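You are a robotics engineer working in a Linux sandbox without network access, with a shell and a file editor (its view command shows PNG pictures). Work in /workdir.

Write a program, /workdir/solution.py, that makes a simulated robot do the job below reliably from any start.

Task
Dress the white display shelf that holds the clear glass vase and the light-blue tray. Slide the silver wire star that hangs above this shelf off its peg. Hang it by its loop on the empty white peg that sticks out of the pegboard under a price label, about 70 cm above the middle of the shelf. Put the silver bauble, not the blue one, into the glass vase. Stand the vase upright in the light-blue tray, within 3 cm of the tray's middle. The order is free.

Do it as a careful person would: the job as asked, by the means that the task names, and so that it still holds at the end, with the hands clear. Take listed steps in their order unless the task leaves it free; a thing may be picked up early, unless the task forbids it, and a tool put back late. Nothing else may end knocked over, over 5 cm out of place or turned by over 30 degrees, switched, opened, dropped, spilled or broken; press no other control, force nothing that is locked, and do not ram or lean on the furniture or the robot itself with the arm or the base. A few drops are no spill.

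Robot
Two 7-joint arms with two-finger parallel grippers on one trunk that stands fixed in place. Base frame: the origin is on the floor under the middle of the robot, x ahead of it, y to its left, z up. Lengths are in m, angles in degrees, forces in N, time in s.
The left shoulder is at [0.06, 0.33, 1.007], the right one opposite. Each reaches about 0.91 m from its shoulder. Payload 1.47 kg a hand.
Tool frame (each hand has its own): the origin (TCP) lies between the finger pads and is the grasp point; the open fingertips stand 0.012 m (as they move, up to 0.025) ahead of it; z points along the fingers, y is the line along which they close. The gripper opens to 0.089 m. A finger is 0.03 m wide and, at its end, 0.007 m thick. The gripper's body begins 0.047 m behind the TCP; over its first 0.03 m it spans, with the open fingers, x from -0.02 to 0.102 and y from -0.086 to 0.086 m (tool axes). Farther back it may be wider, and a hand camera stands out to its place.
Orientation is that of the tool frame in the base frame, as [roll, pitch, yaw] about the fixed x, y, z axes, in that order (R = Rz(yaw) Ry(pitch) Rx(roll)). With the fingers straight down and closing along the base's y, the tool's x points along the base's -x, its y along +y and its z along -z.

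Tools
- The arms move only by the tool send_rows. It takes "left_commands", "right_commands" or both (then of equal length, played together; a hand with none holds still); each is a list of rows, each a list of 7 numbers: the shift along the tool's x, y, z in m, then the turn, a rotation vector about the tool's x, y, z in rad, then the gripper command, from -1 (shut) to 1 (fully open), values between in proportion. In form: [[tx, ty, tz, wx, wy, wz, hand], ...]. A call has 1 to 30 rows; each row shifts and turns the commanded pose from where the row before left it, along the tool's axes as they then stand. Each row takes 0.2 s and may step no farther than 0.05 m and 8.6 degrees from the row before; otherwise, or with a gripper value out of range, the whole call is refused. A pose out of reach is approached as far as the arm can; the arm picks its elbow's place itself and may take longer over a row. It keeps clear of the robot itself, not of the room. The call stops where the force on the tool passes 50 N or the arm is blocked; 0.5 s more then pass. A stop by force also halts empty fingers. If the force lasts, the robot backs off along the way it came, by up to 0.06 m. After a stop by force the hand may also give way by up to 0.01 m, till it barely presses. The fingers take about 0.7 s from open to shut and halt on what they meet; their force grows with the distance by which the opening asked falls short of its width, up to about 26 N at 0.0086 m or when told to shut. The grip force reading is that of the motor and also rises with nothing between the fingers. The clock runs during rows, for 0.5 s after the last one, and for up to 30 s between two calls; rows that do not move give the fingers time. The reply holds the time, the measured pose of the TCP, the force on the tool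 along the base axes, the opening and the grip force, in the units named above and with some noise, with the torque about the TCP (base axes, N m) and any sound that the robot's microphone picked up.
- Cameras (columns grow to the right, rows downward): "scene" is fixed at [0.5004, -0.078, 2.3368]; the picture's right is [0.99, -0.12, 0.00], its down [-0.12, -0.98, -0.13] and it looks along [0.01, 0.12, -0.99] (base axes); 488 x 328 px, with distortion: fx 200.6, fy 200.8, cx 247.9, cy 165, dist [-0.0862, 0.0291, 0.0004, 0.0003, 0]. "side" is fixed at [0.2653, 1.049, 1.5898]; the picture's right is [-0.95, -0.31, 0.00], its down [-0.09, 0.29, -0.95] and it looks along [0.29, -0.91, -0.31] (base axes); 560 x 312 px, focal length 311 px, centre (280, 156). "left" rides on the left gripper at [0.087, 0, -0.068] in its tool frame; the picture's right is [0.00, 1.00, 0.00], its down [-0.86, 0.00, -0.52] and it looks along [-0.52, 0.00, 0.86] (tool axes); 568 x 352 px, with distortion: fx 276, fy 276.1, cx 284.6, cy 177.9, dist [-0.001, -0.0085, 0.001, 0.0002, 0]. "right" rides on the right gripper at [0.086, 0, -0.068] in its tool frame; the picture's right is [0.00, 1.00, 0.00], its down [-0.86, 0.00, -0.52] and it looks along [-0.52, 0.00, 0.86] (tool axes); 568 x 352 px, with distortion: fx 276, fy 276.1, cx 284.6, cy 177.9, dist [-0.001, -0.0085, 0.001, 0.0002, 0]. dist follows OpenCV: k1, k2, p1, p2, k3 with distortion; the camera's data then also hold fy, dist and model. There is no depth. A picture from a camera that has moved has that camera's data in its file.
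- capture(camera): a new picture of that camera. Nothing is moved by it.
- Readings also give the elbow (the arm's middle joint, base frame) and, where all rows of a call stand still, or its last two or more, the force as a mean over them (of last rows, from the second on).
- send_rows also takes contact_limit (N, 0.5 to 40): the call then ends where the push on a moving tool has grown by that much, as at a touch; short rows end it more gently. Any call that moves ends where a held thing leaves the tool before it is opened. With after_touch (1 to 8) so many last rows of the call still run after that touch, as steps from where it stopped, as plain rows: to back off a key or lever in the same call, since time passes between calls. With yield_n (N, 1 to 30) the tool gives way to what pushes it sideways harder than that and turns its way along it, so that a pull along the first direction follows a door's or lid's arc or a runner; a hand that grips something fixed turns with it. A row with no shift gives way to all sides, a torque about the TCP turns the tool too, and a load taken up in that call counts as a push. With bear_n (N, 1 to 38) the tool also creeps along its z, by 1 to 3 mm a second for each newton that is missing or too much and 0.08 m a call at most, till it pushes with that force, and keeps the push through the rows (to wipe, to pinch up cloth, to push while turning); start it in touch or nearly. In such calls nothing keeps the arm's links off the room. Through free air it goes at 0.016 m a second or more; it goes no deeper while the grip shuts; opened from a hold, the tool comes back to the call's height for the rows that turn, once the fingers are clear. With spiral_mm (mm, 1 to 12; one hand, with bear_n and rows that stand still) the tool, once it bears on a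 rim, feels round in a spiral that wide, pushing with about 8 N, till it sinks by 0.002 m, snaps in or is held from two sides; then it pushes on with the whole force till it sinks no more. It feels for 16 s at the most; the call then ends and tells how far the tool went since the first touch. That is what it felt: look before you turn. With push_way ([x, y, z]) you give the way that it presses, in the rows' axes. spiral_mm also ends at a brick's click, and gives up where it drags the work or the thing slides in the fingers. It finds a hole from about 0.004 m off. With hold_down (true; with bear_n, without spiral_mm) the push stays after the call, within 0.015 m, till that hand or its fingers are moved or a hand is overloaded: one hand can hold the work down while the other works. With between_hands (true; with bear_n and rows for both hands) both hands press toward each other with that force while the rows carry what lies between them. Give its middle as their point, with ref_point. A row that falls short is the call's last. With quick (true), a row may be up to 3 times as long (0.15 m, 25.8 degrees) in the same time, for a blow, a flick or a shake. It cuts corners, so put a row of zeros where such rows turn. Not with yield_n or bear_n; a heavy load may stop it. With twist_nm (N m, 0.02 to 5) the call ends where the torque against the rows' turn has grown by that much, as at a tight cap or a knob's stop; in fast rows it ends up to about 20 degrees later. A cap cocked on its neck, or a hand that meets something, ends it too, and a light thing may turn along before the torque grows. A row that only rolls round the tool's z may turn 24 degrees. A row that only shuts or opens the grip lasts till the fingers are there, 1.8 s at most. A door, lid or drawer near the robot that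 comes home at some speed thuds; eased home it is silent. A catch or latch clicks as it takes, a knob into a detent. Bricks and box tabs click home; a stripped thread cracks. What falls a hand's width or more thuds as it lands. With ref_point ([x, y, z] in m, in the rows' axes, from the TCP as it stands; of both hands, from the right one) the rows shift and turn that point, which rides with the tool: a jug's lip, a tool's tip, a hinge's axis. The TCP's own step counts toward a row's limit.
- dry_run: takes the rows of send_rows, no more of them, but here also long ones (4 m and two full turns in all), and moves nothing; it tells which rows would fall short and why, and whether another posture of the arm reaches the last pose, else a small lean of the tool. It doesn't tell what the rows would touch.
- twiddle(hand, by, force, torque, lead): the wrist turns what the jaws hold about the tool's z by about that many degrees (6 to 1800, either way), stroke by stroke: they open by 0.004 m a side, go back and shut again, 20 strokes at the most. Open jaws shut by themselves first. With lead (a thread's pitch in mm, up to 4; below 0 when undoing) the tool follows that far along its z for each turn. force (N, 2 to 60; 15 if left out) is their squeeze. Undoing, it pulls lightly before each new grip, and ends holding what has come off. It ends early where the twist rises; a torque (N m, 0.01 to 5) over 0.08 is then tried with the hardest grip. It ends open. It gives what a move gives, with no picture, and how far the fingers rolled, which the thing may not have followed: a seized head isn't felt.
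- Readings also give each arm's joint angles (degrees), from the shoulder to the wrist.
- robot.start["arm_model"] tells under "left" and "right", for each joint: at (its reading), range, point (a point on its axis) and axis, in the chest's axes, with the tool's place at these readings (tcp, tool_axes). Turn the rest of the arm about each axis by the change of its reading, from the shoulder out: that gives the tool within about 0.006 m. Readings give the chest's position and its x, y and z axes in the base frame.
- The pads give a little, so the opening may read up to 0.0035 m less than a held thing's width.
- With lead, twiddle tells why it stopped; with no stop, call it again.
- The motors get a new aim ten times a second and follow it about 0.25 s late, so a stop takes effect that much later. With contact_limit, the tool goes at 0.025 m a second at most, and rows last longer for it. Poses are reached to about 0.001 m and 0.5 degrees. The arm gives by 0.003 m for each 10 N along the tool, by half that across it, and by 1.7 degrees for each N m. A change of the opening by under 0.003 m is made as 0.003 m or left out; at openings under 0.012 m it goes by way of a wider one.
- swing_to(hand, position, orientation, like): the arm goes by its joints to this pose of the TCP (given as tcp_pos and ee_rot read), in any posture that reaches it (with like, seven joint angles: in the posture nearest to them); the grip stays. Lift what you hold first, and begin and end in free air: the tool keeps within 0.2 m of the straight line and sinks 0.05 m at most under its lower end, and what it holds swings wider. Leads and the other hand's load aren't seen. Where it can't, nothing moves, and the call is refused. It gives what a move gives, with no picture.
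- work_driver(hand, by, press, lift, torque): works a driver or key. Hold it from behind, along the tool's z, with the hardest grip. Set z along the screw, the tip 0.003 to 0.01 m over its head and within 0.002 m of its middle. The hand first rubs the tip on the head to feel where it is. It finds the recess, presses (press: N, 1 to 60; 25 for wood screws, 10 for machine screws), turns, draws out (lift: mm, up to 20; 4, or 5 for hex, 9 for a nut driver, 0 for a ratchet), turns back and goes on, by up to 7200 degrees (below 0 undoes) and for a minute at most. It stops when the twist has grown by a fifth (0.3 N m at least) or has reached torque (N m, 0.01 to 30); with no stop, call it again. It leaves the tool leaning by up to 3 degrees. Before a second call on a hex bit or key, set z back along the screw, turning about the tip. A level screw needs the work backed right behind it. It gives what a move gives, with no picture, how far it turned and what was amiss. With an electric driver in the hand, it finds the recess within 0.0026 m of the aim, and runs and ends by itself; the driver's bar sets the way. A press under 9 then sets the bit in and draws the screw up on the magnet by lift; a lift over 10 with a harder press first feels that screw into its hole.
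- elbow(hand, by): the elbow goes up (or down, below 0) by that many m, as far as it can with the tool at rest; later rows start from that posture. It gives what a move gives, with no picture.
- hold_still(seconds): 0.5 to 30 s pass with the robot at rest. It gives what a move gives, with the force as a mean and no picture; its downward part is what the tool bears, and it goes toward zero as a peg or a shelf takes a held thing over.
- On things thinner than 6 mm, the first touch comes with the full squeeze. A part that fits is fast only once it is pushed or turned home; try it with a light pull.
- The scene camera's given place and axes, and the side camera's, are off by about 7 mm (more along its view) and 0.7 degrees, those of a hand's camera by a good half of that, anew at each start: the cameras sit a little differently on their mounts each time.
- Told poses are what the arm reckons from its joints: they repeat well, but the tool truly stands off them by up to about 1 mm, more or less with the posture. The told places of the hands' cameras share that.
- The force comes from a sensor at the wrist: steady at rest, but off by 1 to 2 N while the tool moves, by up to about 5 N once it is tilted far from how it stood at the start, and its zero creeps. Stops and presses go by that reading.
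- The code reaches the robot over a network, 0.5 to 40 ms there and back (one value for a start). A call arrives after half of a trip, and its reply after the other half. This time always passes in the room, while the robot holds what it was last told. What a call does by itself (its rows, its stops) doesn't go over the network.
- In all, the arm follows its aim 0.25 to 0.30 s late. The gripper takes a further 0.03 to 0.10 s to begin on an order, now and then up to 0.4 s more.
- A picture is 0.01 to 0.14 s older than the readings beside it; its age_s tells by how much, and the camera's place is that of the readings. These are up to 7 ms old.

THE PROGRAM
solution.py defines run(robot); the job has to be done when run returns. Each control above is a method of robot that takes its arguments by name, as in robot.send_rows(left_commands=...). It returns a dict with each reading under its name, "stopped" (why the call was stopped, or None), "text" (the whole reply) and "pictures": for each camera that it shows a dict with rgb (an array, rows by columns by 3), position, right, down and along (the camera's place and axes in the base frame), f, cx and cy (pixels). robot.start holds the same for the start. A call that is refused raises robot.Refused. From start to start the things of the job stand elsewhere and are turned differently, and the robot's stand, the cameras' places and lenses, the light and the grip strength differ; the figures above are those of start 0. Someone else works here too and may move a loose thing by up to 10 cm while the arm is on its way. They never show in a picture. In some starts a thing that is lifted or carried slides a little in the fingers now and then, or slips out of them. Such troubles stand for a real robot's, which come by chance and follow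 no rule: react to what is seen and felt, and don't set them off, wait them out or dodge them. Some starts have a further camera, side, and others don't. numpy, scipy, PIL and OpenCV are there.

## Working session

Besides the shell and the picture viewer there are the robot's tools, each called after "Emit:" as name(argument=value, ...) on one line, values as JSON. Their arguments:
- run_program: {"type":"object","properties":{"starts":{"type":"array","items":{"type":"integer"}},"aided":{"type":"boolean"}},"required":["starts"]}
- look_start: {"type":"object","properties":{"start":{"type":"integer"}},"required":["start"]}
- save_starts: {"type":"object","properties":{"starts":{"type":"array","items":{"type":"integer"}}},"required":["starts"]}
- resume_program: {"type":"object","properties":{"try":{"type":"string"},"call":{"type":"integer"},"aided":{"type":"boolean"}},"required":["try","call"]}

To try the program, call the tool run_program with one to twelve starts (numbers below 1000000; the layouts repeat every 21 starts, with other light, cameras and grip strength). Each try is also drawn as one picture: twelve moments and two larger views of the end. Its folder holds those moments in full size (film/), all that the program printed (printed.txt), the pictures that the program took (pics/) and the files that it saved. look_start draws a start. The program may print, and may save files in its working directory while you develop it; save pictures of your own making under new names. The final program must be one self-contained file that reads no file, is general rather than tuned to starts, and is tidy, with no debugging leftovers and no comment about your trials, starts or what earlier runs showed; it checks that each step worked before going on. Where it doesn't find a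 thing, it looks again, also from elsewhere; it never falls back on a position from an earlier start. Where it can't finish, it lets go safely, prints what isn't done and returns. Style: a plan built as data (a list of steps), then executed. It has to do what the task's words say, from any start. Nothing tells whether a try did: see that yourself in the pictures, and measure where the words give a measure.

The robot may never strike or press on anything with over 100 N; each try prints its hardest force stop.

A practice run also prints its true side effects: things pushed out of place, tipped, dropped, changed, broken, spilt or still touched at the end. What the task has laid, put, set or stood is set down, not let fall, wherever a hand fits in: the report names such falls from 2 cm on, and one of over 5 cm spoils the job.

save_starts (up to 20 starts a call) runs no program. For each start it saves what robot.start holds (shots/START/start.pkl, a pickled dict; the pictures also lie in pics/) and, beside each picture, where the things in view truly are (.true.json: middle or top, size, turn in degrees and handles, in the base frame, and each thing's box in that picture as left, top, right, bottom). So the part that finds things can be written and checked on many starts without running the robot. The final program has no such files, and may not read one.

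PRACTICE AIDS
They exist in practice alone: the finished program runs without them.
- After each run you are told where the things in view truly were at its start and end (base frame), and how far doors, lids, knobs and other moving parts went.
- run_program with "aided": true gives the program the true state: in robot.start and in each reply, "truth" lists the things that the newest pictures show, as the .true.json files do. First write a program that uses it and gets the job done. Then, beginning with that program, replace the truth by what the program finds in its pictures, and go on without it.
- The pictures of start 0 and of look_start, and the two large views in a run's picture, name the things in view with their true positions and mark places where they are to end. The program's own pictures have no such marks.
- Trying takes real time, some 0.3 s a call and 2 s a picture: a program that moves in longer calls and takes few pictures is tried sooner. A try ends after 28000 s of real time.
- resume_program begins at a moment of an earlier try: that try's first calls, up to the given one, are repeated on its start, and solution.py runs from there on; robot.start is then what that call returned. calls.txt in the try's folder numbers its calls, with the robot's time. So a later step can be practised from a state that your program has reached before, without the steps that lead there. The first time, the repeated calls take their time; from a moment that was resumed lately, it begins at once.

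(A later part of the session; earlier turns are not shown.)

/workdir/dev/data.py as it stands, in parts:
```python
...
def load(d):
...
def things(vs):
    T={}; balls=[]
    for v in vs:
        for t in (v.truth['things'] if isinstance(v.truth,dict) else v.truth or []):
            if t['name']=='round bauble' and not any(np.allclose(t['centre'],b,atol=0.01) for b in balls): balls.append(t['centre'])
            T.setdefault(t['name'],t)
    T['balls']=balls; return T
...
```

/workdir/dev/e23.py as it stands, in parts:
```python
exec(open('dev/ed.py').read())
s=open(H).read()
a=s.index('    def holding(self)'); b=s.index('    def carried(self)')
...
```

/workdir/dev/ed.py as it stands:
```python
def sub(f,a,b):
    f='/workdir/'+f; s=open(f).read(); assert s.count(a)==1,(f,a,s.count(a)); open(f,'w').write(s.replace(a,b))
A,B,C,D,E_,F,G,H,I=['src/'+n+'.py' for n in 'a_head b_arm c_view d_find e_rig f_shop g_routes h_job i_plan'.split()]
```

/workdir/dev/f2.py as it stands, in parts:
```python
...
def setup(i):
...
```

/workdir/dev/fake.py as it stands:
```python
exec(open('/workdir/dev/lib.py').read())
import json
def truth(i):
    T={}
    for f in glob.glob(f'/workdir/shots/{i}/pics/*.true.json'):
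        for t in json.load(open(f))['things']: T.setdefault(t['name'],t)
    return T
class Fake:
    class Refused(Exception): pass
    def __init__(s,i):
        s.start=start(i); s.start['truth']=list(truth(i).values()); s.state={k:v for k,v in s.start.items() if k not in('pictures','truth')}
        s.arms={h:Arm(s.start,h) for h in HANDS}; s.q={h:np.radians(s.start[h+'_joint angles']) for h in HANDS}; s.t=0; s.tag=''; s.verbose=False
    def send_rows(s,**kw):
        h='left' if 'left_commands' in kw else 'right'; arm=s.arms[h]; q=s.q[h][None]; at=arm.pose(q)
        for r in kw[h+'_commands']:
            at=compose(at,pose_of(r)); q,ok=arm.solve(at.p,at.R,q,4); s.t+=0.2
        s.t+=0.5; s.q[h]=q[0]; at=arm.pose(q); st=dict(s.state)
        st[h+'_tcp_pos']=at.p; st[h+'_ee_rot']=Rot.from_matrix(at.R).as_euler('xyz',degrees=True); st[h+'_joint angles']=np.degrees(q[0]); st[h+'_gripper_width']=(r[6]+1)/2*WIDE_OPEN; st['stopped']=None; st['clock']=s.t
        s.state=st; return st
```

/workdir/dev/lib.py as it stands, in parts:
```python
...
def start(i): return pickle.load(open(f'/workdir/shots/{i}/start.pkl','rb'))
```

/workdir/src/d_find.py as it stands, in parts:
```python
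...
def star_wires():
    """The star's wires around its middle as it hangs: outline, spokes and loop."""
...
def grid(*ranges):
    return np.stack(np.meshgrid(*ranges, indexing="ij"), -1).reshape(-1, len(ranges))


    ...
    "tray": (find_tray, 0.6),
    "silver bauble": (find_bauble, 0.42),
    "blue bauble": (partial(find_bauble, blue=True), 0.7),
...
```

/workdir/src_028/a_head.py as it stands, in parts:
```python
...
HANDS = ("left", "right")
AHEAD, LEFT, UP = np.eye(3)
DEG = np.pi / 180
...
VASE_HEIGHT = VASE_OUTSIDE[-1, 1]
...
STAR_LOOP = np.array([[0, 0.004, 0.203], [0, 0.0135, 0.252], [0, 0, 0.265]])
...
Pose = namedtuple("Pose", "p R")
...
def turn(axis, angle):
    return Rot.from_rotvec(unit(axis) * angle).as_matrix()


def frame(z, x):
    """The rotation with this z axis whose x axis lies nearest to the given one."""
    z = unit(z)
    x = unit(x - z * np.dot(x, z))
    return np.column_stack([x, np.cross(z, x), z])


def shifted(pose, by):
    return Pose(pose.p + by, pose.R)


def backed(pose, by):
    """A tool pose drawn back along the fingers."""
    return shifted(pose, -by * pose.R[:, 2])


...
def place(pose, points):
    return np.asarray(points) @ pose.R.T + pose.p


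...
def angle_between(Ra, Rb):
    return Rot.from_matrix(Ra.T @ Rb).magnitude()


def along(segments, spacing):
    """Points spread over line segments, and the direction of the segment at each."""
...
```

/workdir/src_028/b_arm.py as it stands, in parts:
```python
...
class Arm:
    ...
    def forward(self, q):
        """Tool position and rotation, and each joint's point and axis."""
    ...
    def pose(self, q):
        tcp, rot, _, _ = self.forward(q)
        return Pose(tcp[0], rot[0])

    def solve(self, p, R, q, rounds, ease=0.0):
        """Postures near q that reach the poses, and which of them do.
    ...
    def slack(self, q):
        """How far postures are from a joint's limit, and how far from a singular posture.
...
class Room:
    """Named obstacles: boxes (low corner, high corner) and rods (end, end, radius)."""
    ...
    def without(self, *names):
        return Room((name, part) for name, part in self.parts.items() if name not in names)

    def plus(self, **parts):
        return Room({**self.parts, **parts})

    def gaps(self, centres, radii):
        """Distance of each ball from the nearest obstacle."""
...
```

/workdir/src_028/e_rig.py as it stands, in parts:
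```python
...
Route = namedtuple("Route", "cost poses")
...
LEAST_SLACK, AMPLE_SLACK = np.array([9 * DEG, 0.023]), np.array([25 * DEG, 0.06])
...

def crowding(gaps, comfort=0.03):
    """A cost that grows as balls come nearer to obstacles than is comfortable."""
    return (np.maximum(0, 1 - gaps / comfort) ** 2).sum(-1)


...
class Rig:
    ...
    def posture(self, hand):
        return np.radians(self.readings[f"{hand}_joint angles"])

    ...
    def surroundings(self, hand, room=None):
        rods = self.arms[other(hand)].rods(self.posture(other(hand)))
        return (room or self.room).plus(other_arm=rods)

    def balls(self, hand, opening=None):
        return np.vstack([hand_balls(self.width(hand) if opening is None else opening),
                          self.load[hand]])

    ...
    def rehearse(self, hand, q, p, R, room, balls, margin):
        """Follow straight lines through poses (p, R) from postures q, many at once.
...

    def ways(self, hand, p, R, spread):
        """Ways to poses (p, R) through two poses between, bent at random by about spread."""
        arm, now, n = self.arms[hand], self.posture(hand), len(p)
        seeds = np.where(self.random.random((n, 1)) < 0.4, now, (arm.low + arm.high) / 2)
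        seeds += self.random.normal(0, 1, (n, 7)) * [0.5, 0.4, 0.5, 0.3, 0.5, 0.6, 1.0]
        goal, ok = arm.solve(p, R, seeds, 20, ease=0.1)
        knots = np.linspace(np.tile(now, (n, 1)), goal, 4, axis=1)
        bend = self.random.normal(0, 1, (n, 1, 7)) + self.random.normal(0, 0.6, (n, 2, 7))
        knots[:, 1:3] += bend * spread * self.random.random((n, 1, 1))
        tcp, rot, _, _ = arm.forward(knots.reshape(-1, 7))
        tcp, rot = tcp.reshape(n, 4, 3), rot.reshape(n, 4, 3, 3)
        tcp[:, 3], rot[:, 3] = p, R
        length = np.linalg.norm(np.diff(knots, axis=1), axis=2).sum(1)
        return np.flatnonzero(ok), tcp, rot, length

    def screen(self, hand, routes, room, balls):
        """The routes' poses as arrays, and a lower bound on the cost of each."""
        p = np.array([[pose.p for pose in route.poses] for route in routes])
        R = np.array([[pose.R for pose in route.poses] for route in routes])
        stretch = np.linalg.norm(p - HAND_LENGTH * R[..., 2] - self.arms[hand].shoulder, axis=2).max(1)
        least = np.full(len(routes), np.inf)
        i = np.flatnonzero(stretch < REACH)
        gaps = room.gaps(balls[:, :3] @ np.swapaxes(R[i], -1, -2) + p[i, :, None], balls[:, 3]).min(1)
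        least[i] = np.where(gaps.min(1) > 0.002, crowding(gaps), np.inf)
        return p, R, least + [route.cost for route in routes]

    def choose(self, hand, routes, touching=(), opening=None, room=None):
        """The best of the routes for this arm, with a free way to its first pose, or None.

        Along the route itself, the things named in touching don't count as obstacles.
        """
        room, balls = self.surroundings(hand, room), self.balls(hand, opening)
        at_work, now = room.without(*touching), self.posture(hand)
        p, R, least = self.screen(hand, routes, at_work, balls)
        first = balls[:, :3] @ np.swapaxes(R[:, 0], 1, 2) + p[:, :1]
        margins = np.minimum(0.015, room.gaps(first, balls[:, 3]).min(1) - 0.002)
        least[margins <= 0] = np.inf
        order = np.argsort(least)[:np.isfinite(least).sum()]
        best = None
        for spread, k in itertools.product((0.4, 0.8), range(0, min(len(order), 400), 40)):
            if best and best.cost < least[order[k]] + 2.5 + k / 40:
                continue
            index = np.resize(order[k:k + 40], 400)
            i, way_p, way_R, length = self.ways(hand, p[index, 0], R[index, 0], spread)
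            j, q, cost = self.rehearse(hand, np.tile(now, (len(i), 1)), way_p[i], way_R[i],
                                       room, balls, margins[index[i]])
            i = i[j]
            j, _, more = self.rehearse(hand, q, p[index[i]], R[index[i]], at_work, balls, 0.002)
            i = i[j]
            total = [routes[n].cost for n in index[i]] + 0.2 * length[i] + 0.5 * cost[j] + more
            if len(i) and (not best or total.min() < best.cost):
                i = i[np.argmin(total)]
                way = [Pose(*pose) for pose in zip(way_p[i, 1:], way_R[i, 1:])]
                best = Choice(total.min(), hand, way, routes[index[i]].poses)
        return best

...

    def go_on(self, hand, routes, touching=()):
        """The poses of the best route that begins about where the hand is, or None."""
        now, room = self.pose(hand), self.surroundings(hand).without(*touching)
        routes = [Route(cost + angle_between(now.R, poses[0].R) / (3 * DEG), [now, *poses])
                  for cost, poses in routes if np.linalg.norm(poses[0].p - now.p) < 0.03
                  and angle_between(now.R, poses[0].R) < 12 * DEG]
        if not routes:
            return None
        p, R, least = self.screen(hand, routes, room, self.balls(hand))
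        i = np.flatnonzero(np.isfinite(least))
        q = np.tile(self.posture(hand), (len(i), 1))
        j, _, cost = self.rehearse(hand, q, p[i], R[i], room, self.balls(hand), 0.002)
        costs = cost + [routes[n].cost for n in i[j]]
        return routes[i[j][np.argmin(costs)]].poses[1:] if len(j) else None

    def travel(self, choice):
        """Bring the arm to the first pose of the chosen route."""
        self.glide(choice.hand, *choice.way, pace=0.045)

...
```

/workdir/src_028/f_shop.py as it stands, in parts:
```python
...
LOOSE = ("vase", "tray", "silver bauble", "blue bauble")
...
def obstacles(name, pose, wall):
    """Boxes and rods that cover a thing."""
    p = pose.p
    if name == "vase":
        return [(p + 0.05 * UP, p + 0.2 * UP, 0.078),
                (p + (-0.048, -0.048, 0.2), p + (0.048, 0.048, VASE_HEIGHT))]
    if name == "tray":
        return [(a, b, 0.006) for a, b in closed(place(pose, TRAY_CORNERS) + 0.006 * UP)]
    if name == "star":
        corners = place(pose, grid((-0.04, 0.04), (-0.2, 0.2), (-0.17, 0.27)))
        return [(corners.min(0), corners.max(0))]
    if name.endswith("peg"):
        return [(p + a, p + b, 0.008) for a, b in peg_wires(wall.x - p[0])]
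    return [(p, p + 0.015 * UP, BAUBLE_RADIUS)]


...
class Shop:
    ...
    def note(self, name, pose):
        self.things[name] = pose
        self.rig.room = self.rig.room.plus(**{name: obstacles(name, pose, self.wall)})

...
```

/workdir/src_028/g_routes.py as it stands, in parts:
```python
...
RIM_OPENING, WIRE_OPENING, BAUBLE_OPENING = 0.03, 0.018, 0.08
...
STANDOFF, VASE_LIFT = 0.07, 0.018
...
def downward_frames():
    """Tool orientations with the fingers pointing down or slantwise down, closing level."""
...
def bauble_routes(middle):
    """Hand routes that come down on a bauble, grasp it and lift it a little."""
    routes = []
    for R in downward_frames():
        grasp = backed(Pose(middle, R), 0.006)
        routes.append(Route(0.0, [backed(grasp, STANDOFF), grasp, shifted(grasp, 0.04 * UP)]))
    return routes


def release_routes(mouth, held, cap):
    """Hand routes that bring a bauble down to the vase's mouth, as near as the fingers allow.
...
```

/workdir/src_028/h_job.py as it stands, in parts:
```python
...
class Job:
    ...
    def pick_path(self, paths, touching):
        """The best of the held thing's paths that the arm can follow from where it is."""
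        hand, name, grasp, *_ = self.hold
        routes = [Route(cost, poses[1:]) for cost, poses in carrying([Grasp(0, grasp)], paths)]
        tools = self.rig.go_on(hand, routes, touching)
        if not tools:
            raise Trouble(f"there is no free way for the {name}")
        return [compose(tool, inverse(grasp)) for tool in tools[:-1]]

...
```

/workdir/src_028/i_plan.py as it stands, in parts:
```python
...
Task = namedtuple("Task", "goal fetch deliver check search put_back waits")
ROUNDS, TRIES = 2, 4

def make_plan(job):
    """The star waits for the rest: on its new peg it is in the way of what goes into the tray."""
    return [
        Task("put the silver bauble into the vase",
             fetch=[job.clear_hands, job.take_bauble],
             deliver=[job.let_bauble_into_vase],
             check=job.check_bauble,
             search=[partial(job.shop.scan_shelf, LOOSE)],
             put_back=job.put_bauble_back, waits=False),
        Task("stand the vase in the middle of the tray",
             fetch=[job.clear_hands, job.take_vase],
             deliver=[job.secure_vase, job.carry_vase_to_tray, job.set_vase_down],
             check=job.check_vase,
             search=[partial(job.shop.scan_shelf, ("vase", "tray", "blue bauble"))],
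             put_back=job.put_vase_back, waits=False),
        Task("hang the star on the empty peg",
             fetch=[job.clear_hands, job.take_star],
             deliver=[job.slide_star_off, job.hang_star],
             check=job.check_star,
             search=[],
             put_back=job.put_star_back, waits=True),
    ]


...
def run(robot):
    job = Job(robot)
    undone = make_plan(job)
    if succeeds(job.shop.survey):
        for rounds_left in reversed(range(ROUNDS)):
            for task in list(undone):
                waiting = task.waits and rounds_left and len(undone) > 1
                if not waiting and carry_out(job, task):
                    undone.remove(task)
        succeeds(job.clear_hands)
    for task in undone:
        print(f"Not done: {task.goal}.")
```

View /workdir/v/show.png

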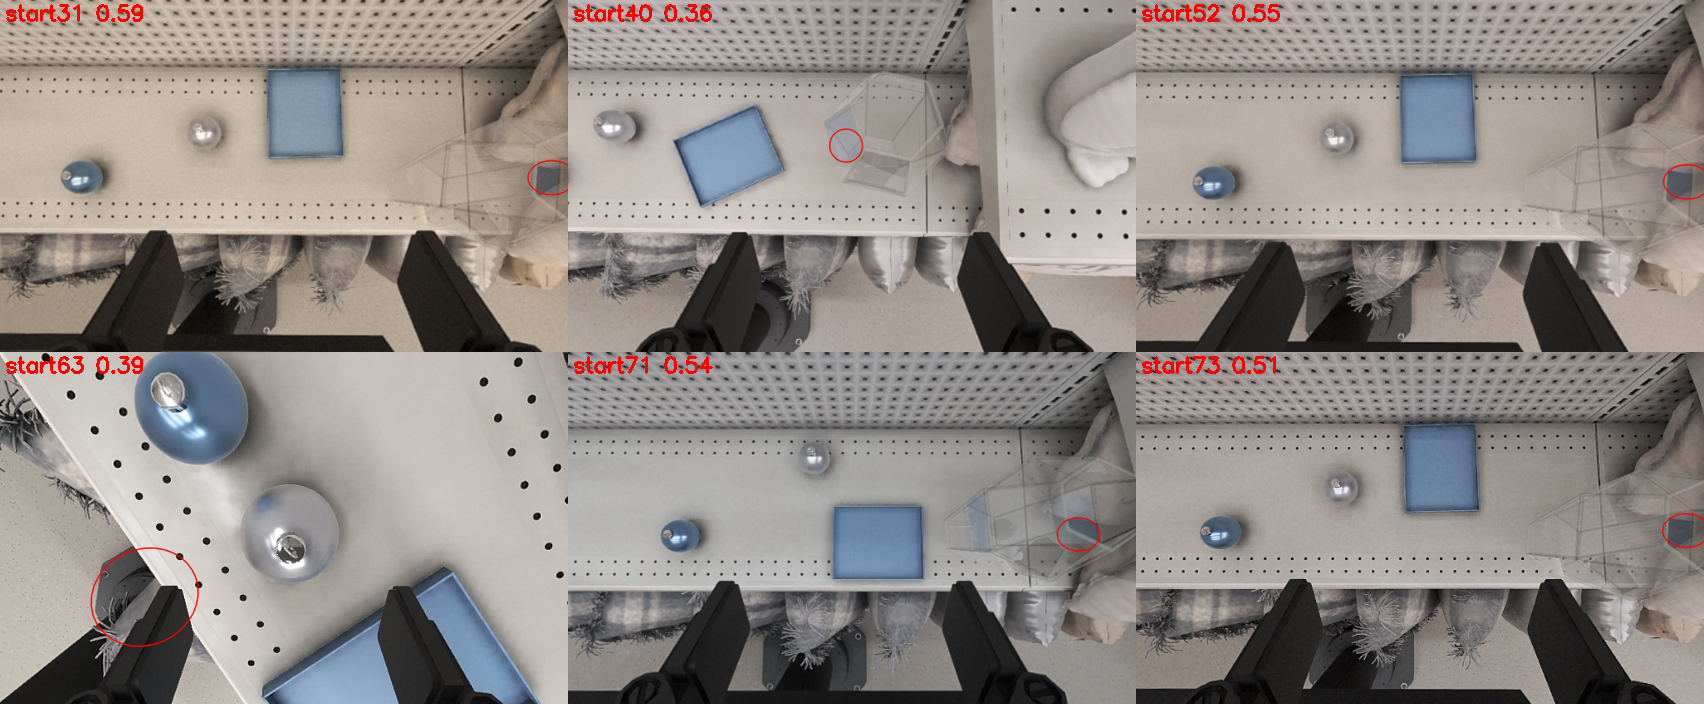

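```bash
cd /workdir && python3 - <<'E'
exec(open('dev/ed.py').read())
sub(D,'(find_bauble, 0.42)','(find_bauble, 0.4)')
sub(G,'''        routes.append(Route(0.0, [backed(grasp, STANDOFF), grasp, shifted(grasp, 0.04 * UP)]))
''','''        lifted = shifted(grasp, 0.04 * UP)
        routes.append(Route(0.0, [backed(lifted, STANDOFF), grasp, lifted]))
''')
sub(G,'"""Hand routes that come down on a bauble, grasp it and lift it a little."""','"""Hand routes that come down on a bauble from above its top, grasp it and lift it a little."""')
s=open(E_).read(); a=s.index('    def go_on('); b=s.index('    def travel(')
open(E_,'w').write(s[:a]+'''    def go_on(self, hand, routes, touching, margin=0.002):
        """The poses of the best route that begins about where the hand is, or None."""
        now, room = self.pose(hand), self.surroundings(hand).without(*touching)
        routes = [Route(cost + angle_between(now.R, poses[0].R) / (3 * DEG), [now, *poses])
                  for cost, poses in routes if np.linalg.norm(poses[0].p - now.p) < 0.03
                  and angle_between(now.R, poses[0].R) < 12 * DEG]
        if not routes:
            return None
        q = np.tile(self.posture(hand), (len(routes), 1))
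        i, _, cost = self.rehearse(hand, q, *stacked(routes), room, self.balls(hand), margin)
        costs = cost + [routes[n].cost for n in i]
        return routes[i[np.argmin(costs)]].poses[1:] if len(i) else None

'''+s[b:])
sub(E_,'''def crowding(''','''def stacked(routes):
    """The positions and the rotations of the routes' poses, as arrays."""
    return (np.array([[pose.p for pose in route.poses] for route in routes]),
            np.array([[pose.R for pose in route.poses] for route in routes]))


def crowding(''')
sub(E_,'''        p = np.array([[pose.p for pose in route.poses] for route in routes])
        R = np.array([[pose.R for pose in route.poses] for route in routes])
''','''        p, R = stacked(routes)
''')
sub(H,'''        """The best of the held thing's paths that the arm can follow from where it is."""''','''        """The best of the held thing's paths that the arm can follow from where it is.

        These are followed by touch, so they may graze the generous bounds of the room's model.
        """''')
sub(H,'self.rig.go_on(hand, routes, touching)\n        if not tools','self.rig.go_on(hand, routes, touching, margin=-0.005)\n        if not tools')
sub(I,'search=[partial(job.shop.scan_shelf, LOOSE)]','search=[job.clear_hands, partial(job.shop.scan_shelf, LOOSE)]')
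sub(I,'search=[partial(job.shop.scan_shelf, ("vase", "tray", "blue bauble"))]','search=[job.clear_hands, partial(job.shop.scan_shelf, ("vase", "tray", "blue bauble"))]')
sub(I,'ROUNDS, TRIES = 2, 4','ROUNDS, TRIES = 3, 3')
sub(I,'''        for rounds_left in reversed(range(ROUNDS)):
            for task in list(undone):
                waiting = task.waits and rounds_left and len(undone) > 1
''','''        for rounds_left in reversed(range(ROUNDS)):
            for task in list(undone):
                waiting = task.waits and rounds_left > 1 and len(undone) > 1
''')
E
sed -i 's/print(rig.go_on(h,routes,\[.vase.\]) is None)/print(rig.go_on(h,routes,["vase"],-0.005) is None)/' dev/nofree.py; python3 dev/nofree.py | head -2; time python3 dev/f2.py "range(21)"
```

```text
54
False
0 vase p0.0 r c1.0 z[ 0.2 -0.2 -0.9] 1s | before r 1.2+0.5 1s | after l 6.4+0.7 r 8.0+0.4 3s | star e1.3 l c3.8 z[1. 0. 0.] 3s cam -1
1 vase p0.0 r c1.1 z[ 0.3 -0.  -0.9] 1s | before r 0.9+0.3 1s | after l 1.4+1.0 r 1.5+0.3 2s | star e0.6 l c3.2 z[1. 0. 0.] 3s cam -1
2 vase p0.0 r c2.1 z[ 0.3  0.1 -0.9] 1s | before r 6.8+0.5 1s | after l 3.8+0.9 r 8.1+0.6 3s | star e0.4 l c5.0 z[1. 0. 0.] 4s cam -1
3 vase p0.0 r c0.8 z[ 0.2  0.2 -0.9] 2s | before l 5.3+1.2 3s | after 3s | star e1.3 l c3.9 z[1. 0. 0.] 4s cam -1
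4 vase p0.0 r c2.0 z[ 0.3  0.1 -0.9] 2s | before l 2.2+2.3 r 1.6+0.9 3s | after 1s | star e1.7 l c10.2 z[1. 0. 0.] 5s cam +1
5 vase p0.0 r c1.5 z[ 0.3 -0.1 -0.9] 1s | before l 1.9+2.1 r 2.6+1.3 3s | after l 4.5+0.8 r 1.9+0.5 3s | star e1.7 l c8.0 z[1. 0. 0.] 5s cam +1
6 vase p0.0 r c0.9 z[-0.   0.3 -0.9] 2s | before l 3.0+1.4 r 2.8+0.5 2s | after 1s | star e2.4 l c6.0 z[1. 0. 0.] 3s cam -1
7 vase p0.0 r c1.1 z[-0.1  0.3 -0.9] 2s | before l 3.0+1.4 r 2.7+0.6 4s | after 4s | star e1.1 l c8.9 z[1. 0. 0.] 8s cam +1
8 vase p0.0 r c1.2 z[ 0.3 -0.1 -0.9] 2s | before l 2.5+1.9 r 1.7+0.6 2s | after l 3.2+1.6 r 2.0+0.6 3s | star e0.4 l c4.8 z[1. 0. 0.] 3s cam -1
9 vase p0.0 r c0.7 z[ 0.3 -0.2 -0.9] 2s | before l 1.7+1.4 r 0.9+0.5 3s | after l 2.6+0.9 r 1.1+0.4 3s | star e2.0 l c4.8 z[1. 0. 0.] 4s cam -1
10 vase p0.0 r c1.7 z[ 0.3  0.1 -0.9] 2s | before r 0.9+0.4 2s | after l 1.8+1.4 r 1.0+0.4 3s | star e0.4 l c3.9 z[1. 0. 0.] 4s cam -1
11 vase p0.0 r c0.8 z[ 0.2  0.3 -0.9] 2s | before l 1.9+6.9 r 1.0+0.5 3s | after l 3.3+0.9 r 2.9+0.4 4s | star e2.2 l c5.0 z[1. 0. 0.] 4s cam -1
12 vase p0.0 r c5.3 z[ 0.4  0.1 -0.9] 3s | before r 1.6+0.6 2s | after l 1.4+0.9 r 1.9+0.5 4s | star e0.4 l c3.4 z[1. 0. 0.] 5s cam -1
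13 vase p0.0 l c3.9 z[ 0.2 -0.3 -0.9] 6s | before l 2.6+1.0 r 3.0+0.5 4s | after l 2.9+0.8 2s | star e1.9 l c4.3 z[1. 0. 0.] 4s cam -1
14 vase p0.0 r c4.4 z[ 0.3  0.1 -0.9] 2s | before r 2.2+0.7 2s | after l 6.0+1.0 r 1.9+1.3 3s | star e1.5 l c5.3 z[1. 0. 0.] 3s cam -1
15 vase p0.0 r c1.3 z[ 0.2  0.3 -0.9] 2s | before r 1.0+0.6 2s | after l 1.5+1.0 r 1.2+0.6 3s | star e0.4 l c3.5 z[1. 0. 0.] 4s cam -1
16 vase p0.0 r c7.8 z[ 0.4  0.2 -0.9] 2s | before r 1.4+0.7 2s | after l 3.0+0.7 r 2.0+0.6 4s | star e2.3 l c5.9 z[1. 0. 0.] 5s cam -1
17 vase p0.0 r c1.0 z[ 0.2 -0.2 -0.9] 1s | before r 1.3+0.6 2s | after l 1.3+0.9 r 1.4+0.5 3s | star e0.4 l c2.7 z[1. 0. 0.] 4s cam -1
18 vase p0.0 r c2.9 z[ 0.3  0.2 -0.9] 2s | before 3s | after 3s | star e0.8 l c7.3 z[1. 0. 0.] 6s cam -1
19 vase p0.0 r c0.7 z[ 0.2  0.2 -0.9] 2s | before r 1.1+0.6 2s | after l 1.9+0.8 r 1.4+0.6 3s | star e2.1 l c5.1 z[1. 0. 0.] 4s cam -1
20 vase p0.0 r c1.0 z[-0.1  0.3 -0.9] 2s | before l 3.5+1.6 r 2.7+0.7 3s | after l 5.2+1.1 4s | star e2.2 l c6.7 z[1. 0. 0.] 4s cam -1
real	4m29.732s
user	4m29.363s
sys	0m0.303s
```

```bash
cd /workdir && cat > dev/f18.py <<'E'
exec(open('/workdir/dev/f2.py').read().split("if __name__")[0])
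for i in (18,3,2):
  r,rig,shop=setup(i); th=shop.things; print(i,{k:v.p.round(3) for k,v in th.items() if k in LOOSE})
  for rise in (0,0.02,0.04):
    routes=[]
    for R in downward_frames():
        g=backed(Pose(th['silver bauble'].p,R),0.006); routes.append(Route(0.0,[shifted(backed(g,STANDOFF),rise*UP),g,shifted(g,0.04*UP)]))
    print(rise,[[ (lambda c: c and round(c.cost,1))(rig.choose(h,routes,touching=['silver bauble'],opening=BAUBLE_OPENING)) for _ in range(3)] for h in HANDS],flush=True)
  print('rel',[[ (lambda c: c and round(c.cost,1))(rig.choose(h,release_routes(th['vase'].p+VASE_HEIGHT*UP,0.006*UP,None),touching=['vase'],opening=BAUBLE_OPENING)) for _ in range(3)] for h in HANDS])
E
python3 dev/f18.py
```

```text
18 {'vase': array([ 0.669, -0.243,  0.76 ]), 'tray': array([0.521, 0.041, 0.76 ]), 'silver bauble': array([0.618, 0.357, 0.79 ]), 'blue bauble': array([0.529, 0.358, 0.79 ])}
0 [[None, np.float64(8.1), np.float64(11.9)], [None, None, None]]
0.02 [[np.float64(8.6), None, None], [None, None, None]]
0.04 [[None, None, None], [None, None, None]]
rel [[np.float64(2.5), np.float64(2.4), np.float64(2.4)], [np.float64(1.0), np.float64(1.0), np.float64(0.8)]]
3 {'vase': array([ 0.554, -0.375,  0.76 ]), 'tray': array([ 0.547, -0.097,  0.76 ]), 'silver bauble': array([0.682, 0.332, 0.79 ]), 'blue bauble': array([0.579, 0.322, 0.79 ])}
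0 [[np.float64(4.5), np.float64(4.5), np.float64(4.7)], [None, None, None]]
0.02 [[np.float64(4.7), np.float64(4.8), np.float64(4.0)], [None, None, None]]
0.04 [[None, None, None], [None, None, None]]
rel [[np.float64(1.2), np.float64(1.1), np.float64(1.1)], [np.float64(0.5), np.float64(0.5), np.float64(0.6)]]
2 {'vase': array([ 0.705, -0.325,  0.76 ]), 'tray': array([ 0.654, -0.109,  0.76 ]), 'silver bauble': array([0.751, 0.205, 0.79 ]), 'blue bauble': array([0.649, 0.3  , 0.79 ])}
0 [[np.float64(3.8), np.float64(2.8), np.float64(4.1)], [np.float64(10.3), np.float64(7.2), np.float64(7.8)]]
0.02 [[np.float64(3.3), np.float64(3.3), np.float64(3.3)], [np.float64(9.1), np.float64(6.0), np.float64(7.2)]]
0.04 [[np.float64(3.4), np.float64(3.2), np.float64(4.4)], [np.float64(8.6), np.float64(7.2), np.float64(6.8)]]
rel [[None, None, None], [np.float64(0.6), np.float64(1.1), np.float64(0.7)]]
```

```bash
cd /workdir && cat > dev/f18b.py <<'E'
exec(open('/workdir/dev/f2.py').read().split("if __name__")[0])
for i in (18,3):
  r,rig,shop=setup(i); th=shop.things; h='left'; arm=rig.arms[h]; print(i,'star',th['star'].p.round(3),'wall',shop.wall)
  room=rig.surroundings(h); at=room.without('silver bauble'); balls=rig.balls(h,BAUBLE_OPENING); rnd=np.random.default_rng(1)
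  for tilt,heading,side in itertools.product((5,20,35,50,62,72),range(0,360,15),(-1,1)):
    level=turn(UP,heading*DEG)@AHEAD; R=frame(np.sin(tilt*DEG)*level-np.cos(tilt*DEG)*UP,side*(level+UP))
    g=backed(Pose(th['silver bauble'].p,R),0.006); res=[]
    for rise in (0,0.04):
        rt=[Route(0.0,[shifted(backed(g,STANDOFF),rise*UP),g,shifted(g,0.04*UP)])]
        p,RR,least=rig.screen(h,rt,at,balls)
        if not np.isfinite(least[0]): res.append(None); continue
        n=150; seeds=rnd.uniform(arm.low,arm.high,(n,7)); q,ok=arm.solve(np.tile(p[0,0],(n,1)),np.tile(RR[0,0],(n,1,1)),seeds,30,ease=0.05)
        q=q[ok]; 
        if len(q): q=q[(rig.gaps(h,q,room,balls).min(1)>0.005)&(arm.slack(q)>LEAST_SLACK).all(1)]
        if not len(q): res.append(0); continue
        j,qq,c=rig.rehearse(h,q.copy(),np.tile(p,(len(q),1,1)),np.tile(RR,(len(q),1,1,1)),at,balls,0.002)
        res.append((len(j),round(c.min(),1),np.degrees(qq[np.argmin(c)]).round().astype(int).tolist()) if len(j) else 0)
    if any(res): print(tilt,heading,side,res,flush=True)
E
python3 dev/f18b.py
```

```text
18 star [0.546 0.434 1.223] wall Wall(x=np.float64(0.75), shelf=0.76)
50 105 1 [(3, np.float64(4.7), [61, 98, -96, 81, 49, 90, 83]), (2, np.float64(4.9), [-119, -96, 86, 81, 47, 88, 85])]
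3 star [0.596 0.384 1.223] wall Wall(x=np.float64(0.7999999999999999), shelf=0.76)
62 90 1 [(13, np.float64(3.0), [58, 89, -80, 72, 23, 74, 92]), (15, np.float64(3.0), [58, 88, -78, 72, 21, 74, 93])]
62 270 1 [(12, np.float64(2.0), [-57, 83, 72, 72, -13, 73, -97]), (4, np.float64(3.1), [-59, 99, 91, 70, -37, 79, -86])]
62 285 1 [(21, np.float64(3.0), [-67, 78, 71, 93, -10, 49, -92]), (5, np.float64(3.1), [-69, 86, 77, 92, -22, 51, -84])]
```

```bash
cd /workdir && cat > dev/lay.py <<'E'
exec(open('/workdir/dev/f2.py').read().split("if __name__")[0])
B=pickle.load(open('/workdir/dev/balls.pkl','rb'))
for i in range(21):
    T=truth(i); pg=np.array(T['picture peg']['top']); X=pg[0]+0.11; o=np.array([X,pg[1]]); rel=lambda p:(np.array(p[:2])-o).round(3)
    st=start(i)
    print('%2d X %.2f y0 %+.3f'%(i,X,pg[1]),'star',rel(T['wire star']['centre']),'vase',rel(T['faceted glass vase']['centre']),'tray',rel(T['weighing tray floor']['top']),'%4.0f'%T['weighing tray floor']['yaw'],'sil',rel(B[i][0]),'blue',rel(B[i][1]),'chest z',st['chest position'][2])
E
python3 dev/lay.py
```

```text
 0 X 0.80 y0 -0.011 star [-0.204  0.395] vase [-0.243 -0.444] tray [-0.201 -0.011]    7 sil [-0.21   0.153] blue [-0.221  0.241] chest z 1.0067
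 1 X 0.80 y0 -0.061 star [-0.204  0.395] vase [-0.199 -0.406] tray [-0.116 -0.186] -162 sil [-0.131 -0.033] blue [-0.221  0.106] chest z 1.0068
 2 X 0.80 y0 +0.089 star [-0.204  0.395] vase [-0.095 -0.414] tray [-0.146 -0.198]   92 sil [-0.049  0.116] blue [-0.151  0.211] chest z 1.007
 3 X 0.80 y0 -0.011 star [-0.204  0.395] vase [-0.246 -0.364] tray [-0.253 -0.086] -176 sil [-0.118  0.343] blue [-0.221  0.333] chest z 1.007
 4 X 0.70 y0 +0.139 star [-0.204  0.395] vase [-0.142 -0.457] tray [-0.214 -0.052]   91 sil [-0.078 -0.085] blue [-0.221  0.148] chest z 1.007
 5 X 0.80 y0 +0.089 star [-0.204  0.395] vase [-0.17 -0.41] tray [-0.214 -0.055]  -35 sil [-0.07  -0.221] blue [-0.221  0.108] chest z 1.0071
 6 X 0.75 y0 +0.039 star [-0.204  0.395] vase [-0.251 -0.399] tray [-0.219 -0.119]  -30 sil [-0.047 -0.135] blue [-0.221  0.16 ] chest z 1.0071
 7 X 0.75 y0 +0.039 star [-0.204  0.395] vase [-0.196 -0.328] tray [-0.247  0.029]  173 sil [-0.14   0.232] blue [-0.221  0.36 ] chest z 1.0068
 8 X 0.70 y0 +0.039 star [-0.204  0.395] vase [-0.213 -0.427] tray [-0.231 -0.251]  -90 sil [-0.075 -0.131] blue [-0.221  0.109] chest z 1.007
 9 X 0.75 y0 -0.011 star [-0.204  0.395] vase [-0.196 -0.364] tray [-0.25  -0.136]  173 sil [-0.209  0.061] blue [-0.114  0.211] chest z 1.007
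10 X 0.70 y0 -0.061 star [-0.204  0.395] vase [-0.238 -0.44 ] tray [-0.095 -0.234]    2 sil [-0.14  -0.052] blue [-0.221  0.16 ] chest z 1.007
11 X 0.75 y0 -0.011 star [-0.204  0.395] vase [-0.167 -0.367] tray [-0.182 -0.04 ]  178 sil [-0.192  0.129] blue [-0.097  0.211] chest z 1.0071
12 X 0.90 y0 +0.039 star [-0.204  0.395] vase [-0.134 -0.423] tray [-0.165 -0.217] -156 sil [-0.148  0.099] blue [-0.221  0.243] chest z 1.007
13 X 0.80 y0 +0.039 star [-0.204  0.395] vase [-0.19 -0.13] tray [-0.182  0.072]    7 sil [-0.155  0.224] blue [-0.221  0.392] chest z 1.0072
14 X 0.75 y0 +0.089 star [-0.204  0.395] vase [-0.142 -0.44 ] tray [-0.236  0.088]  180 sil [-0.068 -0.046] blue [-0.221  0.278] chest z 1.007
15 X 0.75 y0 -0.011 star [-0.204  0.395] vase [-0.169 -0.456] tray [-0.168 -0.256]  155 sil [-0.123 -0.058] blue [-0.221  0.14 ] chest z 1.007
16 X 0.85 y0 +0.039 star [-0.204  0.395] vase [-0.081 -0.287] tray [-0.112 -0.077]  -44 sil [-0.13   0.113] blue [-0.221  0.295] chest z 1.0071
17 X 0.80 y0 +0.039 star [-0.204  0.395] vase [-0.152 -0.441] tray [-0.167 -0.202]  -20 sil [-0.163 -0.01 ] blue [-0.221  0.172] chest z 1.0072
18 X 0.75 y0 +0.039 star [-0.204  0.395] vase [-0.081 -0.282] tray [-0.229  0.002] -179 sil [-0.132  0.318] blue [-0.221  0.319] chest z 1.0068
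19 X 0.75 y0 -0.011 star [-0.204  0.395] vase [-0.18  -0.437] tray [-0.173 -0.16 ]  -65 sil [-0.125  0.042] blue [-0.221  0.181] chest z 1.007
20 X 0.80 y0 +0.089 star [-0.204  0.395] vase [-0.232 -0.358] tray [-0.225 -0.113]   85 sil [-0.045  0.073] blue [-0.154  0.211] chest z 1.0072
```

```bash
cd /workdir && cat > dev/mc.py <<'E'
exec(open('/workdir/dev/f2.py').read().split("if __name__")[0])
_obst=obstacles
def star_rods(pose):
    tips=np.array([w[0] for w in star_wires()[:10:2]])
    rods=[(place(pose,0.1*t),place(pose,0.45*t),0.055) for t in tips]+[(place(pose,0.55*t),place(pose,0.92*t),0.028) for t in tips]
    return rods+[(place(pose,0.2*UP),place(pose,0.26*UP),0.02)]
def frames(tilts,step,rolls=(0,)):
    out=[]
    for tilt,heading,side,roll in itertools.product(tilts,range(0,360,step),(-1,1),rolls):
        level=turn(UP,heading*DEG)@AHEAD; out.append(frame(np.sin(tilt*DEG)*level-np.cos(tilt*DEG)*UP,side*(level+UP))@turn(UP,roll*DEG))
    return out
def routes_for(p,F,low=0.04):
    out=[]
    for R in F:
        g=backed(Pose(p,R),0.006); l=shifted(g,low*UP); out.append(Route(0.0,[backed(g,STANDOFF),g,l]))
    return out
def cases(n):
    rnd=np.random.default_rng(5); out=[]
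    while len(out)<n:
        i=rnd.choice([18,3,2,7,4,16,9]); s=np.array([rnd.uniform(-0.2,-0.05),rnd.uniform(0.2,0.36)]); b=np.array([-0.221,s[1]+rnd.uniform(-0.03,0.15)])
        if np.linalg.norm(s-b)>0.088: out.append((i,s,b))
    return out
def mk(i,s,b):
    r,rig,shop=setup(i); o=np.array([shop.wall.x,shop.things['new peg'].p[1]])
    shop.note('silver bauble',Pose(np.r_[o+s,0.79],np.eye(3))); shop.note('blue bauble',Pose(np.r_[o+b,0.79],np.eye(3))); return rig,shop
def best(rig,routes):
    c=[rig.choose(h,routes,touching=['silver bauble'],opening=BAUBLE_OPENING) for h in HANDS]
    return ''.join('%s%4.1f '%(h[0],x.cost) if x else '  -   ' for h,x in zip(HANDS,c))
if __name__=='__main__':
  F=downward_frames()
  for i,s,b in cases(16):
    rig,shop=mk(i,s,b); p=shop.things['silver bauble'].p; t0=time.time(); o=[best(rig,routes_for(p,F)),best(rig,routes_for(p,F,0.012))]
    rig.room=rig.room.plus(star=star_rods(shop.things['star'])); o+=[best(rig,routes_for(p,F)),best(rig,routes_for(p,F,0.012))]
    print('%2d'%i,s.round(2),b.round(2),' | '.join(o),'%.0fs'%(time.time()-t0),flush=True)
E
time python3 dev/mc.py
```

```text
 4 [-0.08  0.28] [-0.22  0.3 ]   -     -    |   -     -    | l 4.1   -    | l 3.7   -    5s
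18 [-0.19  0.36] [-0.22  0.45] l 4.7   -    | l 4.2   -    | l 2.8   -    | l 4.1   -    9s
18 [-0.16  0.27] [-0.22  0.41] l 3.1 r 2.8  |   -   r 3.7  | l 2.5 r 2.0  | l 2.5 r 2.8  9s
 3 [-0.07  0.26] [-0.22  0.32] l 2.9   -    | l 4.0   -    | l 2.7   -    | l 2.0   -    10s
 9 [-0.1   0.21] [-0.22  0.28] l 3.0 r 1.4  | l 2.5 r 1.3  | l 2.0 r 1.4  | l 2.0 r 1.4  6s
 9 [-0.07  0.21] [-0.22  0.3 ] l 3.3 r 1.6  | l 3.2 r 1.6  | l 2.6 r 1.7  | l 2.9 r 1.6  8s
 3 [-0.07  0.24] [-0.22  0.37] l 3.0 r 4.5  | l 3.3 r 4.3  | l 2.5 r 4.0  | l 2.3 r 5.0  12s
 9 [-0.12  0.27] [-0.22  0.28] l 7.2 r 3.6  |   -   r 3.6  | l 2.9 r 3.6  | l 4.5 r 3.6  8s
 7 [-0.08  0.25] [-0.22  0.25] l 6.8 r 8.6  | l 3.2 r 5.9  | l 3.2 r 5.9  | l 3.3 r 3.7  10s
 2 [-0.1   0.27] [-0.22  0.39]   -     -    | l 3.8   -    | l 2.7   -    | l 2.6   -    7s
16 [-0.15  0.33] [-0.22  0.39] l 4.2   -    | l 3.7   -    | l 2.5   -    | l 2.8   -    5s
 3 [-0.12  0.24] [-0.22  0.21] l 3.8 r 3.9  | l 4.4 r 3.1  | l 3.7 r 2.6  | l 3.1 r 2.8  11s
 9 [-0.06  0.26] [-0.22  0.4 ] l 4.8 r 2.4  | l 3.5 r 3.1  | l 3.1 r 2.5  | l 3.2 r 2.3  11s
 3 [-0.16  0.32] [-0.22  0.41] l 3.4 r 2.8  | l 4.0 r 2.3  | l 2.7 r 1.8  | l 2.3 r 2.3  8s
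 7 [-0.1   0.27] [-0.22  0.28]   -   r10.0  |   -     -    | l 3.6 r 9.9  | l 3.6 r12.3  13s
 2 [-0.18  0.31] [-0.22  0.4 ] l 3.0   -    | l 3.3   -    | l 2.6   -    | l 2.9   -    8s
real	2m41.846s
user	2m41.668s
sys	0m0.120s
```

```bash
cd /workdir && python3 - <<'E'
exec(open('dev/ed.py').read())
sub(F,'''        corners = place(pose, grid((-0.04, 0.04), (-0.2, 0.2), (-0.17, 0.27)))
        return [(corners.min(0), corners.max(0))]
''','''        rods = [(STAR_LOOP[0], STAR_LOOP[-1], 0.022)]
        for tip, _ in star_wires()[:10:2]:
            rods += [(0.1 * tip, 0.45 * tip, 0.062), (0.55 * tip, 0.92 * tip, 0.032)]
        return [(place(pose, a), place(pose, b), radius) for a, b, radius in rods]
''')
sub(G,'''    """Hand routes that come down on a bauble from above its top, grasp it and lift it a little."""
    routes = []
    for R in downward_frames():
        grasp = backed(Pose(middle, R), 0.006)
        lifted = shifted(grasp, 0.04 * UP)
        routes.append(Route(0.0, [backed(lifted, STANDOFF), grasp, lifted]))
''','''    """Hand routes that come down on a bauble, best from above its top, grasp it and lift it."""
    routes = []
    for R in downward_frames():
        grasp = backed(Pose(middle, R), 0.006)
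        lifted = shifted(grasp, 0.04 * UP)
        routes += [Route(cost, [backed(pose, STANDOFF), grasp, lifted])
                   for cost, pose in ((0.0, lifted), (2.0, grasp))]
''')
E
cat > dev/f18.py <<'E'
exec(open('/workdir/dev/f2.py').read().split("if __name__")[0])
for i in (18,3,2,7):
  r,rig,shop=setup(i); th=shop.things; t0=time.time()
  print(i,[[ (lambda c: c and '%.1f/%.2f'%(c.cost,c.poses[0].p[2]))(rig.choose(h,bauble_routes(th['silver bauble'].p),touching=['silver bauble'],opening=BAUBLE_OPENING)) for _ in range(5)] for h in HANDS],'%.0f'%(time.time()-t0),flush=True)
pts=along(star_wires(),0.003)[0]; print(Room({'s':obstacles('star',Pose(np.zeros(3),np.eye(3)),None)}).gaps(pts,0).max())
E
python3 dev/f18.py
```

```text
18 [[None, '6.4/0.87', None, '12.5/0.87', '7.5/0.87'], [None, None, None, None, None]] 8
3 [['6.1/0.83', '3.9/0.87', '3.5/0.87', '3.7/0.87', '3.6/0.87'], [None, None, None, None, None]] 9
2 [['2.7/0.90', '2.8/0.88', '3.4/0.87', '2.9/0.87', '2.6/0.88'], ['8.8/0.87', '9.8/0.83', '7.9/0.83', '8.3/0.83', '8.5/0.87']] 13
7 [['2.5/0.89', '2.5/0.89', '2.4/0.88', '3.5/0.88', '2.7/0.88'], ['2.0/0.88', '2.1/0.88', '2.2/0.88', '1.8/0.89', '1.6/0.89']] 11
-0.0030293316
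```

```bash
cd /workdir && python3 dev/f18b.py 2>&1 | cut -c1-200; cat > dev/f18c.py <<'E'
exec(open('/workdir/dev/f2.py').read().split("if __name__")[0])
r,rig,shop=setup(18); th=shop.things; h='left'; routes=bauble_routes(th['silver bauble'].p)
room=rig.surroundings(h); at=room.without('silver bauble'); balls=rig.balls(h,BAUBLE_OPENING); p,R,least=rig.screen(h,routes,at,balls); print(np.isfinite(least).sum(), np.degrees(rig.posture(h)).round(), np.degrees(rig.arms[h].low).round(), np.degrees(rig.arms[h].high).round())
_reh=rig.rehearse
def reh(*a):
    o=_reh(*a); print(len(a[1]),'->',len(o[0]),end=' | '); return o
rig.rehearse=reh
rig.choose(h,routes,touching=['silver bauble'],opening=BAUBLE_OPENING)
E
python3 dev/f18c.py
```

```text
18 star [0.546 0.434 1.223] wall Wall(x=np.float64(0.75), shelf=0.76)
35 0 1 [(27, np.float64(3.8), [73, 56, -78, 128, 106, 42, -71]), None]
35 105 -1 [(7, np.float64(3.5), [61, 76, -80, 90, 40, 76, -94]), (9, np.float64(3.5), [61, 80, -84, 89, 45, 78, -97])]
35 105 1 [(9, np.float64(3.2), [61, 84, -88, 89, 49, 81, 81]), (14, np.float64(3.2), [61, 84, -88, 89, 50, 81, 81])]
35 330 -1 [(17, np.float64(4.6), [-58, 27, 54, 132, 20, 4, 117]), None]
35 330 1 [(30, np.float64(3.7), [-65, 32, 57, 133, -9, 4, -40]), None]
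35 345 1 [(29, np.float64(2.7), [-48, 23, 42, 136, 0, -6, -27]), (33, np.float64(2.7), [-82, 61, 76, 127, -96, 32, 39])]
50 105 1 [(27, np.float64(2.8), [37, 50, -32, 83, -21, 77, 124]), (27, np.float64(2.8), [37, 49, -32, 83, -21, 77, 124])]
50 255 1 [(2, np.float64(5.6), [119, -100, -80, 74, -52, 97, -87]), 0]
3 star [0.596 0.384 1.223] wall Wall(x=np.float64(0.7999999999999999), shelf=0.76)
35 330 -1 [(28, np.float64(3.2), [-32, 30, 32, 118, 32, 9, 113]), None]
35 330 1 [(38, np.float64(2.7), [-43, 34, 42, 119, 5, 7, -47]), None]
35 345 1 [(40, np.float64(1.5), [-30, 29, 28, 123, -5, -1, -19]), 0]
50 90 1 [(26, np.float64(2.6), [57, 80, -75, 77, 25, 70, 89]), (25, np.float64(2.6), [55, 74, -67, 77, 15, 67, 94])]
50 270 1 [(4, np.float64(3.4), [-59, 95, 93, 74, -47, 79, -79]), 0]
50 285 1 [(9, np.float64(3.9), [-68, 89, 84, 92, -43, 57, -68]), None]
62 90 1 [(26, np.float64(2.6), [42, 63, -39, 72, -25, 75, 117]), (27, np.float64(2.6), [41, 62, -36, 71, -28, 76, 118])]
62 270 1 [(18, np.float64(1.9), [-55, 78, 65, 72, -3, 72, -102]), (19, np.float64(1.9), [-56, 81, 69, 72, -9, 72, -100])]
62 285 1 [(20, np.float64(3.0), [-65, 73, 66, 93, 0, 49, -98]), (20, np.float64(3.0), [-67, 78, 71, 93, -9, 49, -92])]
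33 [-54.  -7.   0.  80.   0. 107. 127.] [-175. -116. -175.   25. -175.  -95. -175.] [175. 118. 175. 170. 175. 158. 175.]
300 -> 0 | 0 -> 0 | 303 -> 2 | 2 -> 0 | 
```

```bash
cd /workdir && python3 - <<'E'
exec(open('dev/ed.py').read())
s=open(E_).read(); a=s.index('    def ways('); b=s.index('    def screen(')
s=s[:a]+'''    def goals(self, hand, p, R, room, balls):
        """Free postures for poses (p, R), sought from random ones. Gives their indices too."""
        arm, n = self.arms[hand], len(p)
        seeds = np.where(self.random.random((n, 1)) < 0.4, self.posture(hand), (arm.low + arm.high) / 2)
        seeds += self.random.normal(0, 1, (n, 7)) * [0.5, 0.4, 0.5, 0.3, 0.5, 0.6, 1.0]
        q, ok = arm.solve(p, R, seeds, 20, ease=0.1)
        ok &= (self.gaps(hand, q, room, balls).min(1) > 0) & (arm.slack(q) > LEAST_SLACK).all(1)
        return np.flatnonzero(ok), q

    def ways(self, hand, goals, spread):
        """Ways to postures through two poses between, bent at random by about spread."""
        n = len(goals)
        knots = np.linspace(np.tile(self.posture(hand), (n, 1)), goals, 4, axis=1)
        bend = self.random.normal(0, 1, (n, 1, 7)) + self.random.normal(0, 0.6, (n, 2, 7))
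        knots[:, 1:3] += bend * spread * self.random.random((n, 1, 1))
        tcp, rot, _, _ = self.arms[hand].forward(knots.reshape(-1, 7))
        length = np.linalg.norm(np.diff(knots, axis=1), axis=2).sum(1)
        return tcp.reshape(n, 4, 3), rot.reshape(n, 4, 3, 3), length

'''+s[b:]
open(E_,'w').write(s)
sub(E_,'''            i, way_p, way_R, length = self.ways(hand, p[index, 0], R[index, 0], spread)
            j, q, cost = self.rehearse(hand, np.tile(now, (len(i), 1)), way_p[i], way_R[i],
                                       room, balls, margins[index[i]])
            i = i[j]
''','''            i, goals = self.goals(hand, p[index, 0], R[index, 0], room, balls)
            if not len(i):
                continue
            i = np.resize(i, 400)
            index = index[i]
            way_p, way_R, length = self.ways(hand, goals[i], spread)
            i, q, cost = self.rehearse(hand, np.tile(now, (400, 1)), way_p, way_R,
                                       room, balls, margins[index])
''')
E
sed -n '/def choose(/,/return best/p' src/e_rig.py; python3 dev/f18c.py; python3 dev/f18.py
```

```text
    def choose(self, hand, routes, touching=(), opening=None, room=None):
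        """The best of the routes for this arm, with a free way to its first pose, or None.

        Along the route itself, the things named in touching don't count as obstacles.
        """
        room, balls = self.surroundings(hand, room), self.balls(hand, opening)
        at_work, now = room.without(*touching), self.posture(hand)
        p, R, least = self.screen(hand, routes, at_work, balls)
        first = balls[:, :3] @ np.swapaxes(R[:, 0], 1, 2) + p[:, :1]
        margins = np.minimum(0.015, room.gaps(first, balls[:, 3]).min(1) - 0.002)
        least[margins <= 0] = np.inf
        order = np.argsort(least)[:np.isfinite(least).sum()]
        best = None
        for spread, k in itertools.product((0.4, 0.8), range(0, min(len(order), 400), 40)):
            if best and best.cost < least[order[k]] + 2.5 + k / 40:
                continue
            index = np.resize(order[k:k + 40], 400)
            i, goals = self.goals(hand, p[index, 0], R[index, 0], room, balls)
            if not len(i):
                continue
            i = np.resize(i, 400)
            index = index[i]
            way_p, way_R, length = self.ways(hand, goals[i], spread)
            i, q, cost = self.rehearse(hand, np.tile(now, (400, 1)), way_p, way_R,
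                                       room, balls, margins[index])
            j, _, more = self.rehearse(hand, q, p[index[i]], R[index[i]], at_work, balls, 0.002)
            i = i[j]
            total = [routes[n].cost for n in index[i]] + 0.2 * length[i] + 0.5 * cost[j] + more
            if len(i) and (not best or total.min() < best.cost):
                i = i[np.argmin(total)]
                way = [Pose(*pose) for pose in zip(way_p[i, 1:], way_R[i, 1:])]
                best = Choice(total.min(), hand, way, routes[index[i]].poses)
        return best
33 [-54.  -7.   0.  80.   0. 107. 127.] [-175. -116. -175.   25. -175.  -95. -175.] [175. 118. 175. 170. 175. 158. 175.]
400 -> 12 | 12 -> 6 | 400 -> 5 | 5 -> 2 | 18 [['4.7/0.88', '5.9/0.87', '4.8/0.88', '4.9/0.88', '6.8/0.84'], [None, None, None, None, None]] 10
3 [['3.8/0.87', '3.8/0.88', '4.0/0.87', '4.2/0.87', '3.7/0.87'], [None, None, None, None, None]] 10
2 [['2.6/0.88', '2.9/0.89', '2.6/0.88', '2.8/0.88', '2.4/0.89'], ['7.6/0.87', '9.3/0.83', '8.3/0.87', '8.2/0.83', '8.7/0.88']] 12
7 [['2.9/0.88', '2.5/0.89', '2.5/0.88', '2.8/0.88', '2.3/0.88'], ['1.7/0.89', '2.8/0.87', '1.9/0.89', '2.0/0.89', '2.4/0.88']] 8
-0.0030293316
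```

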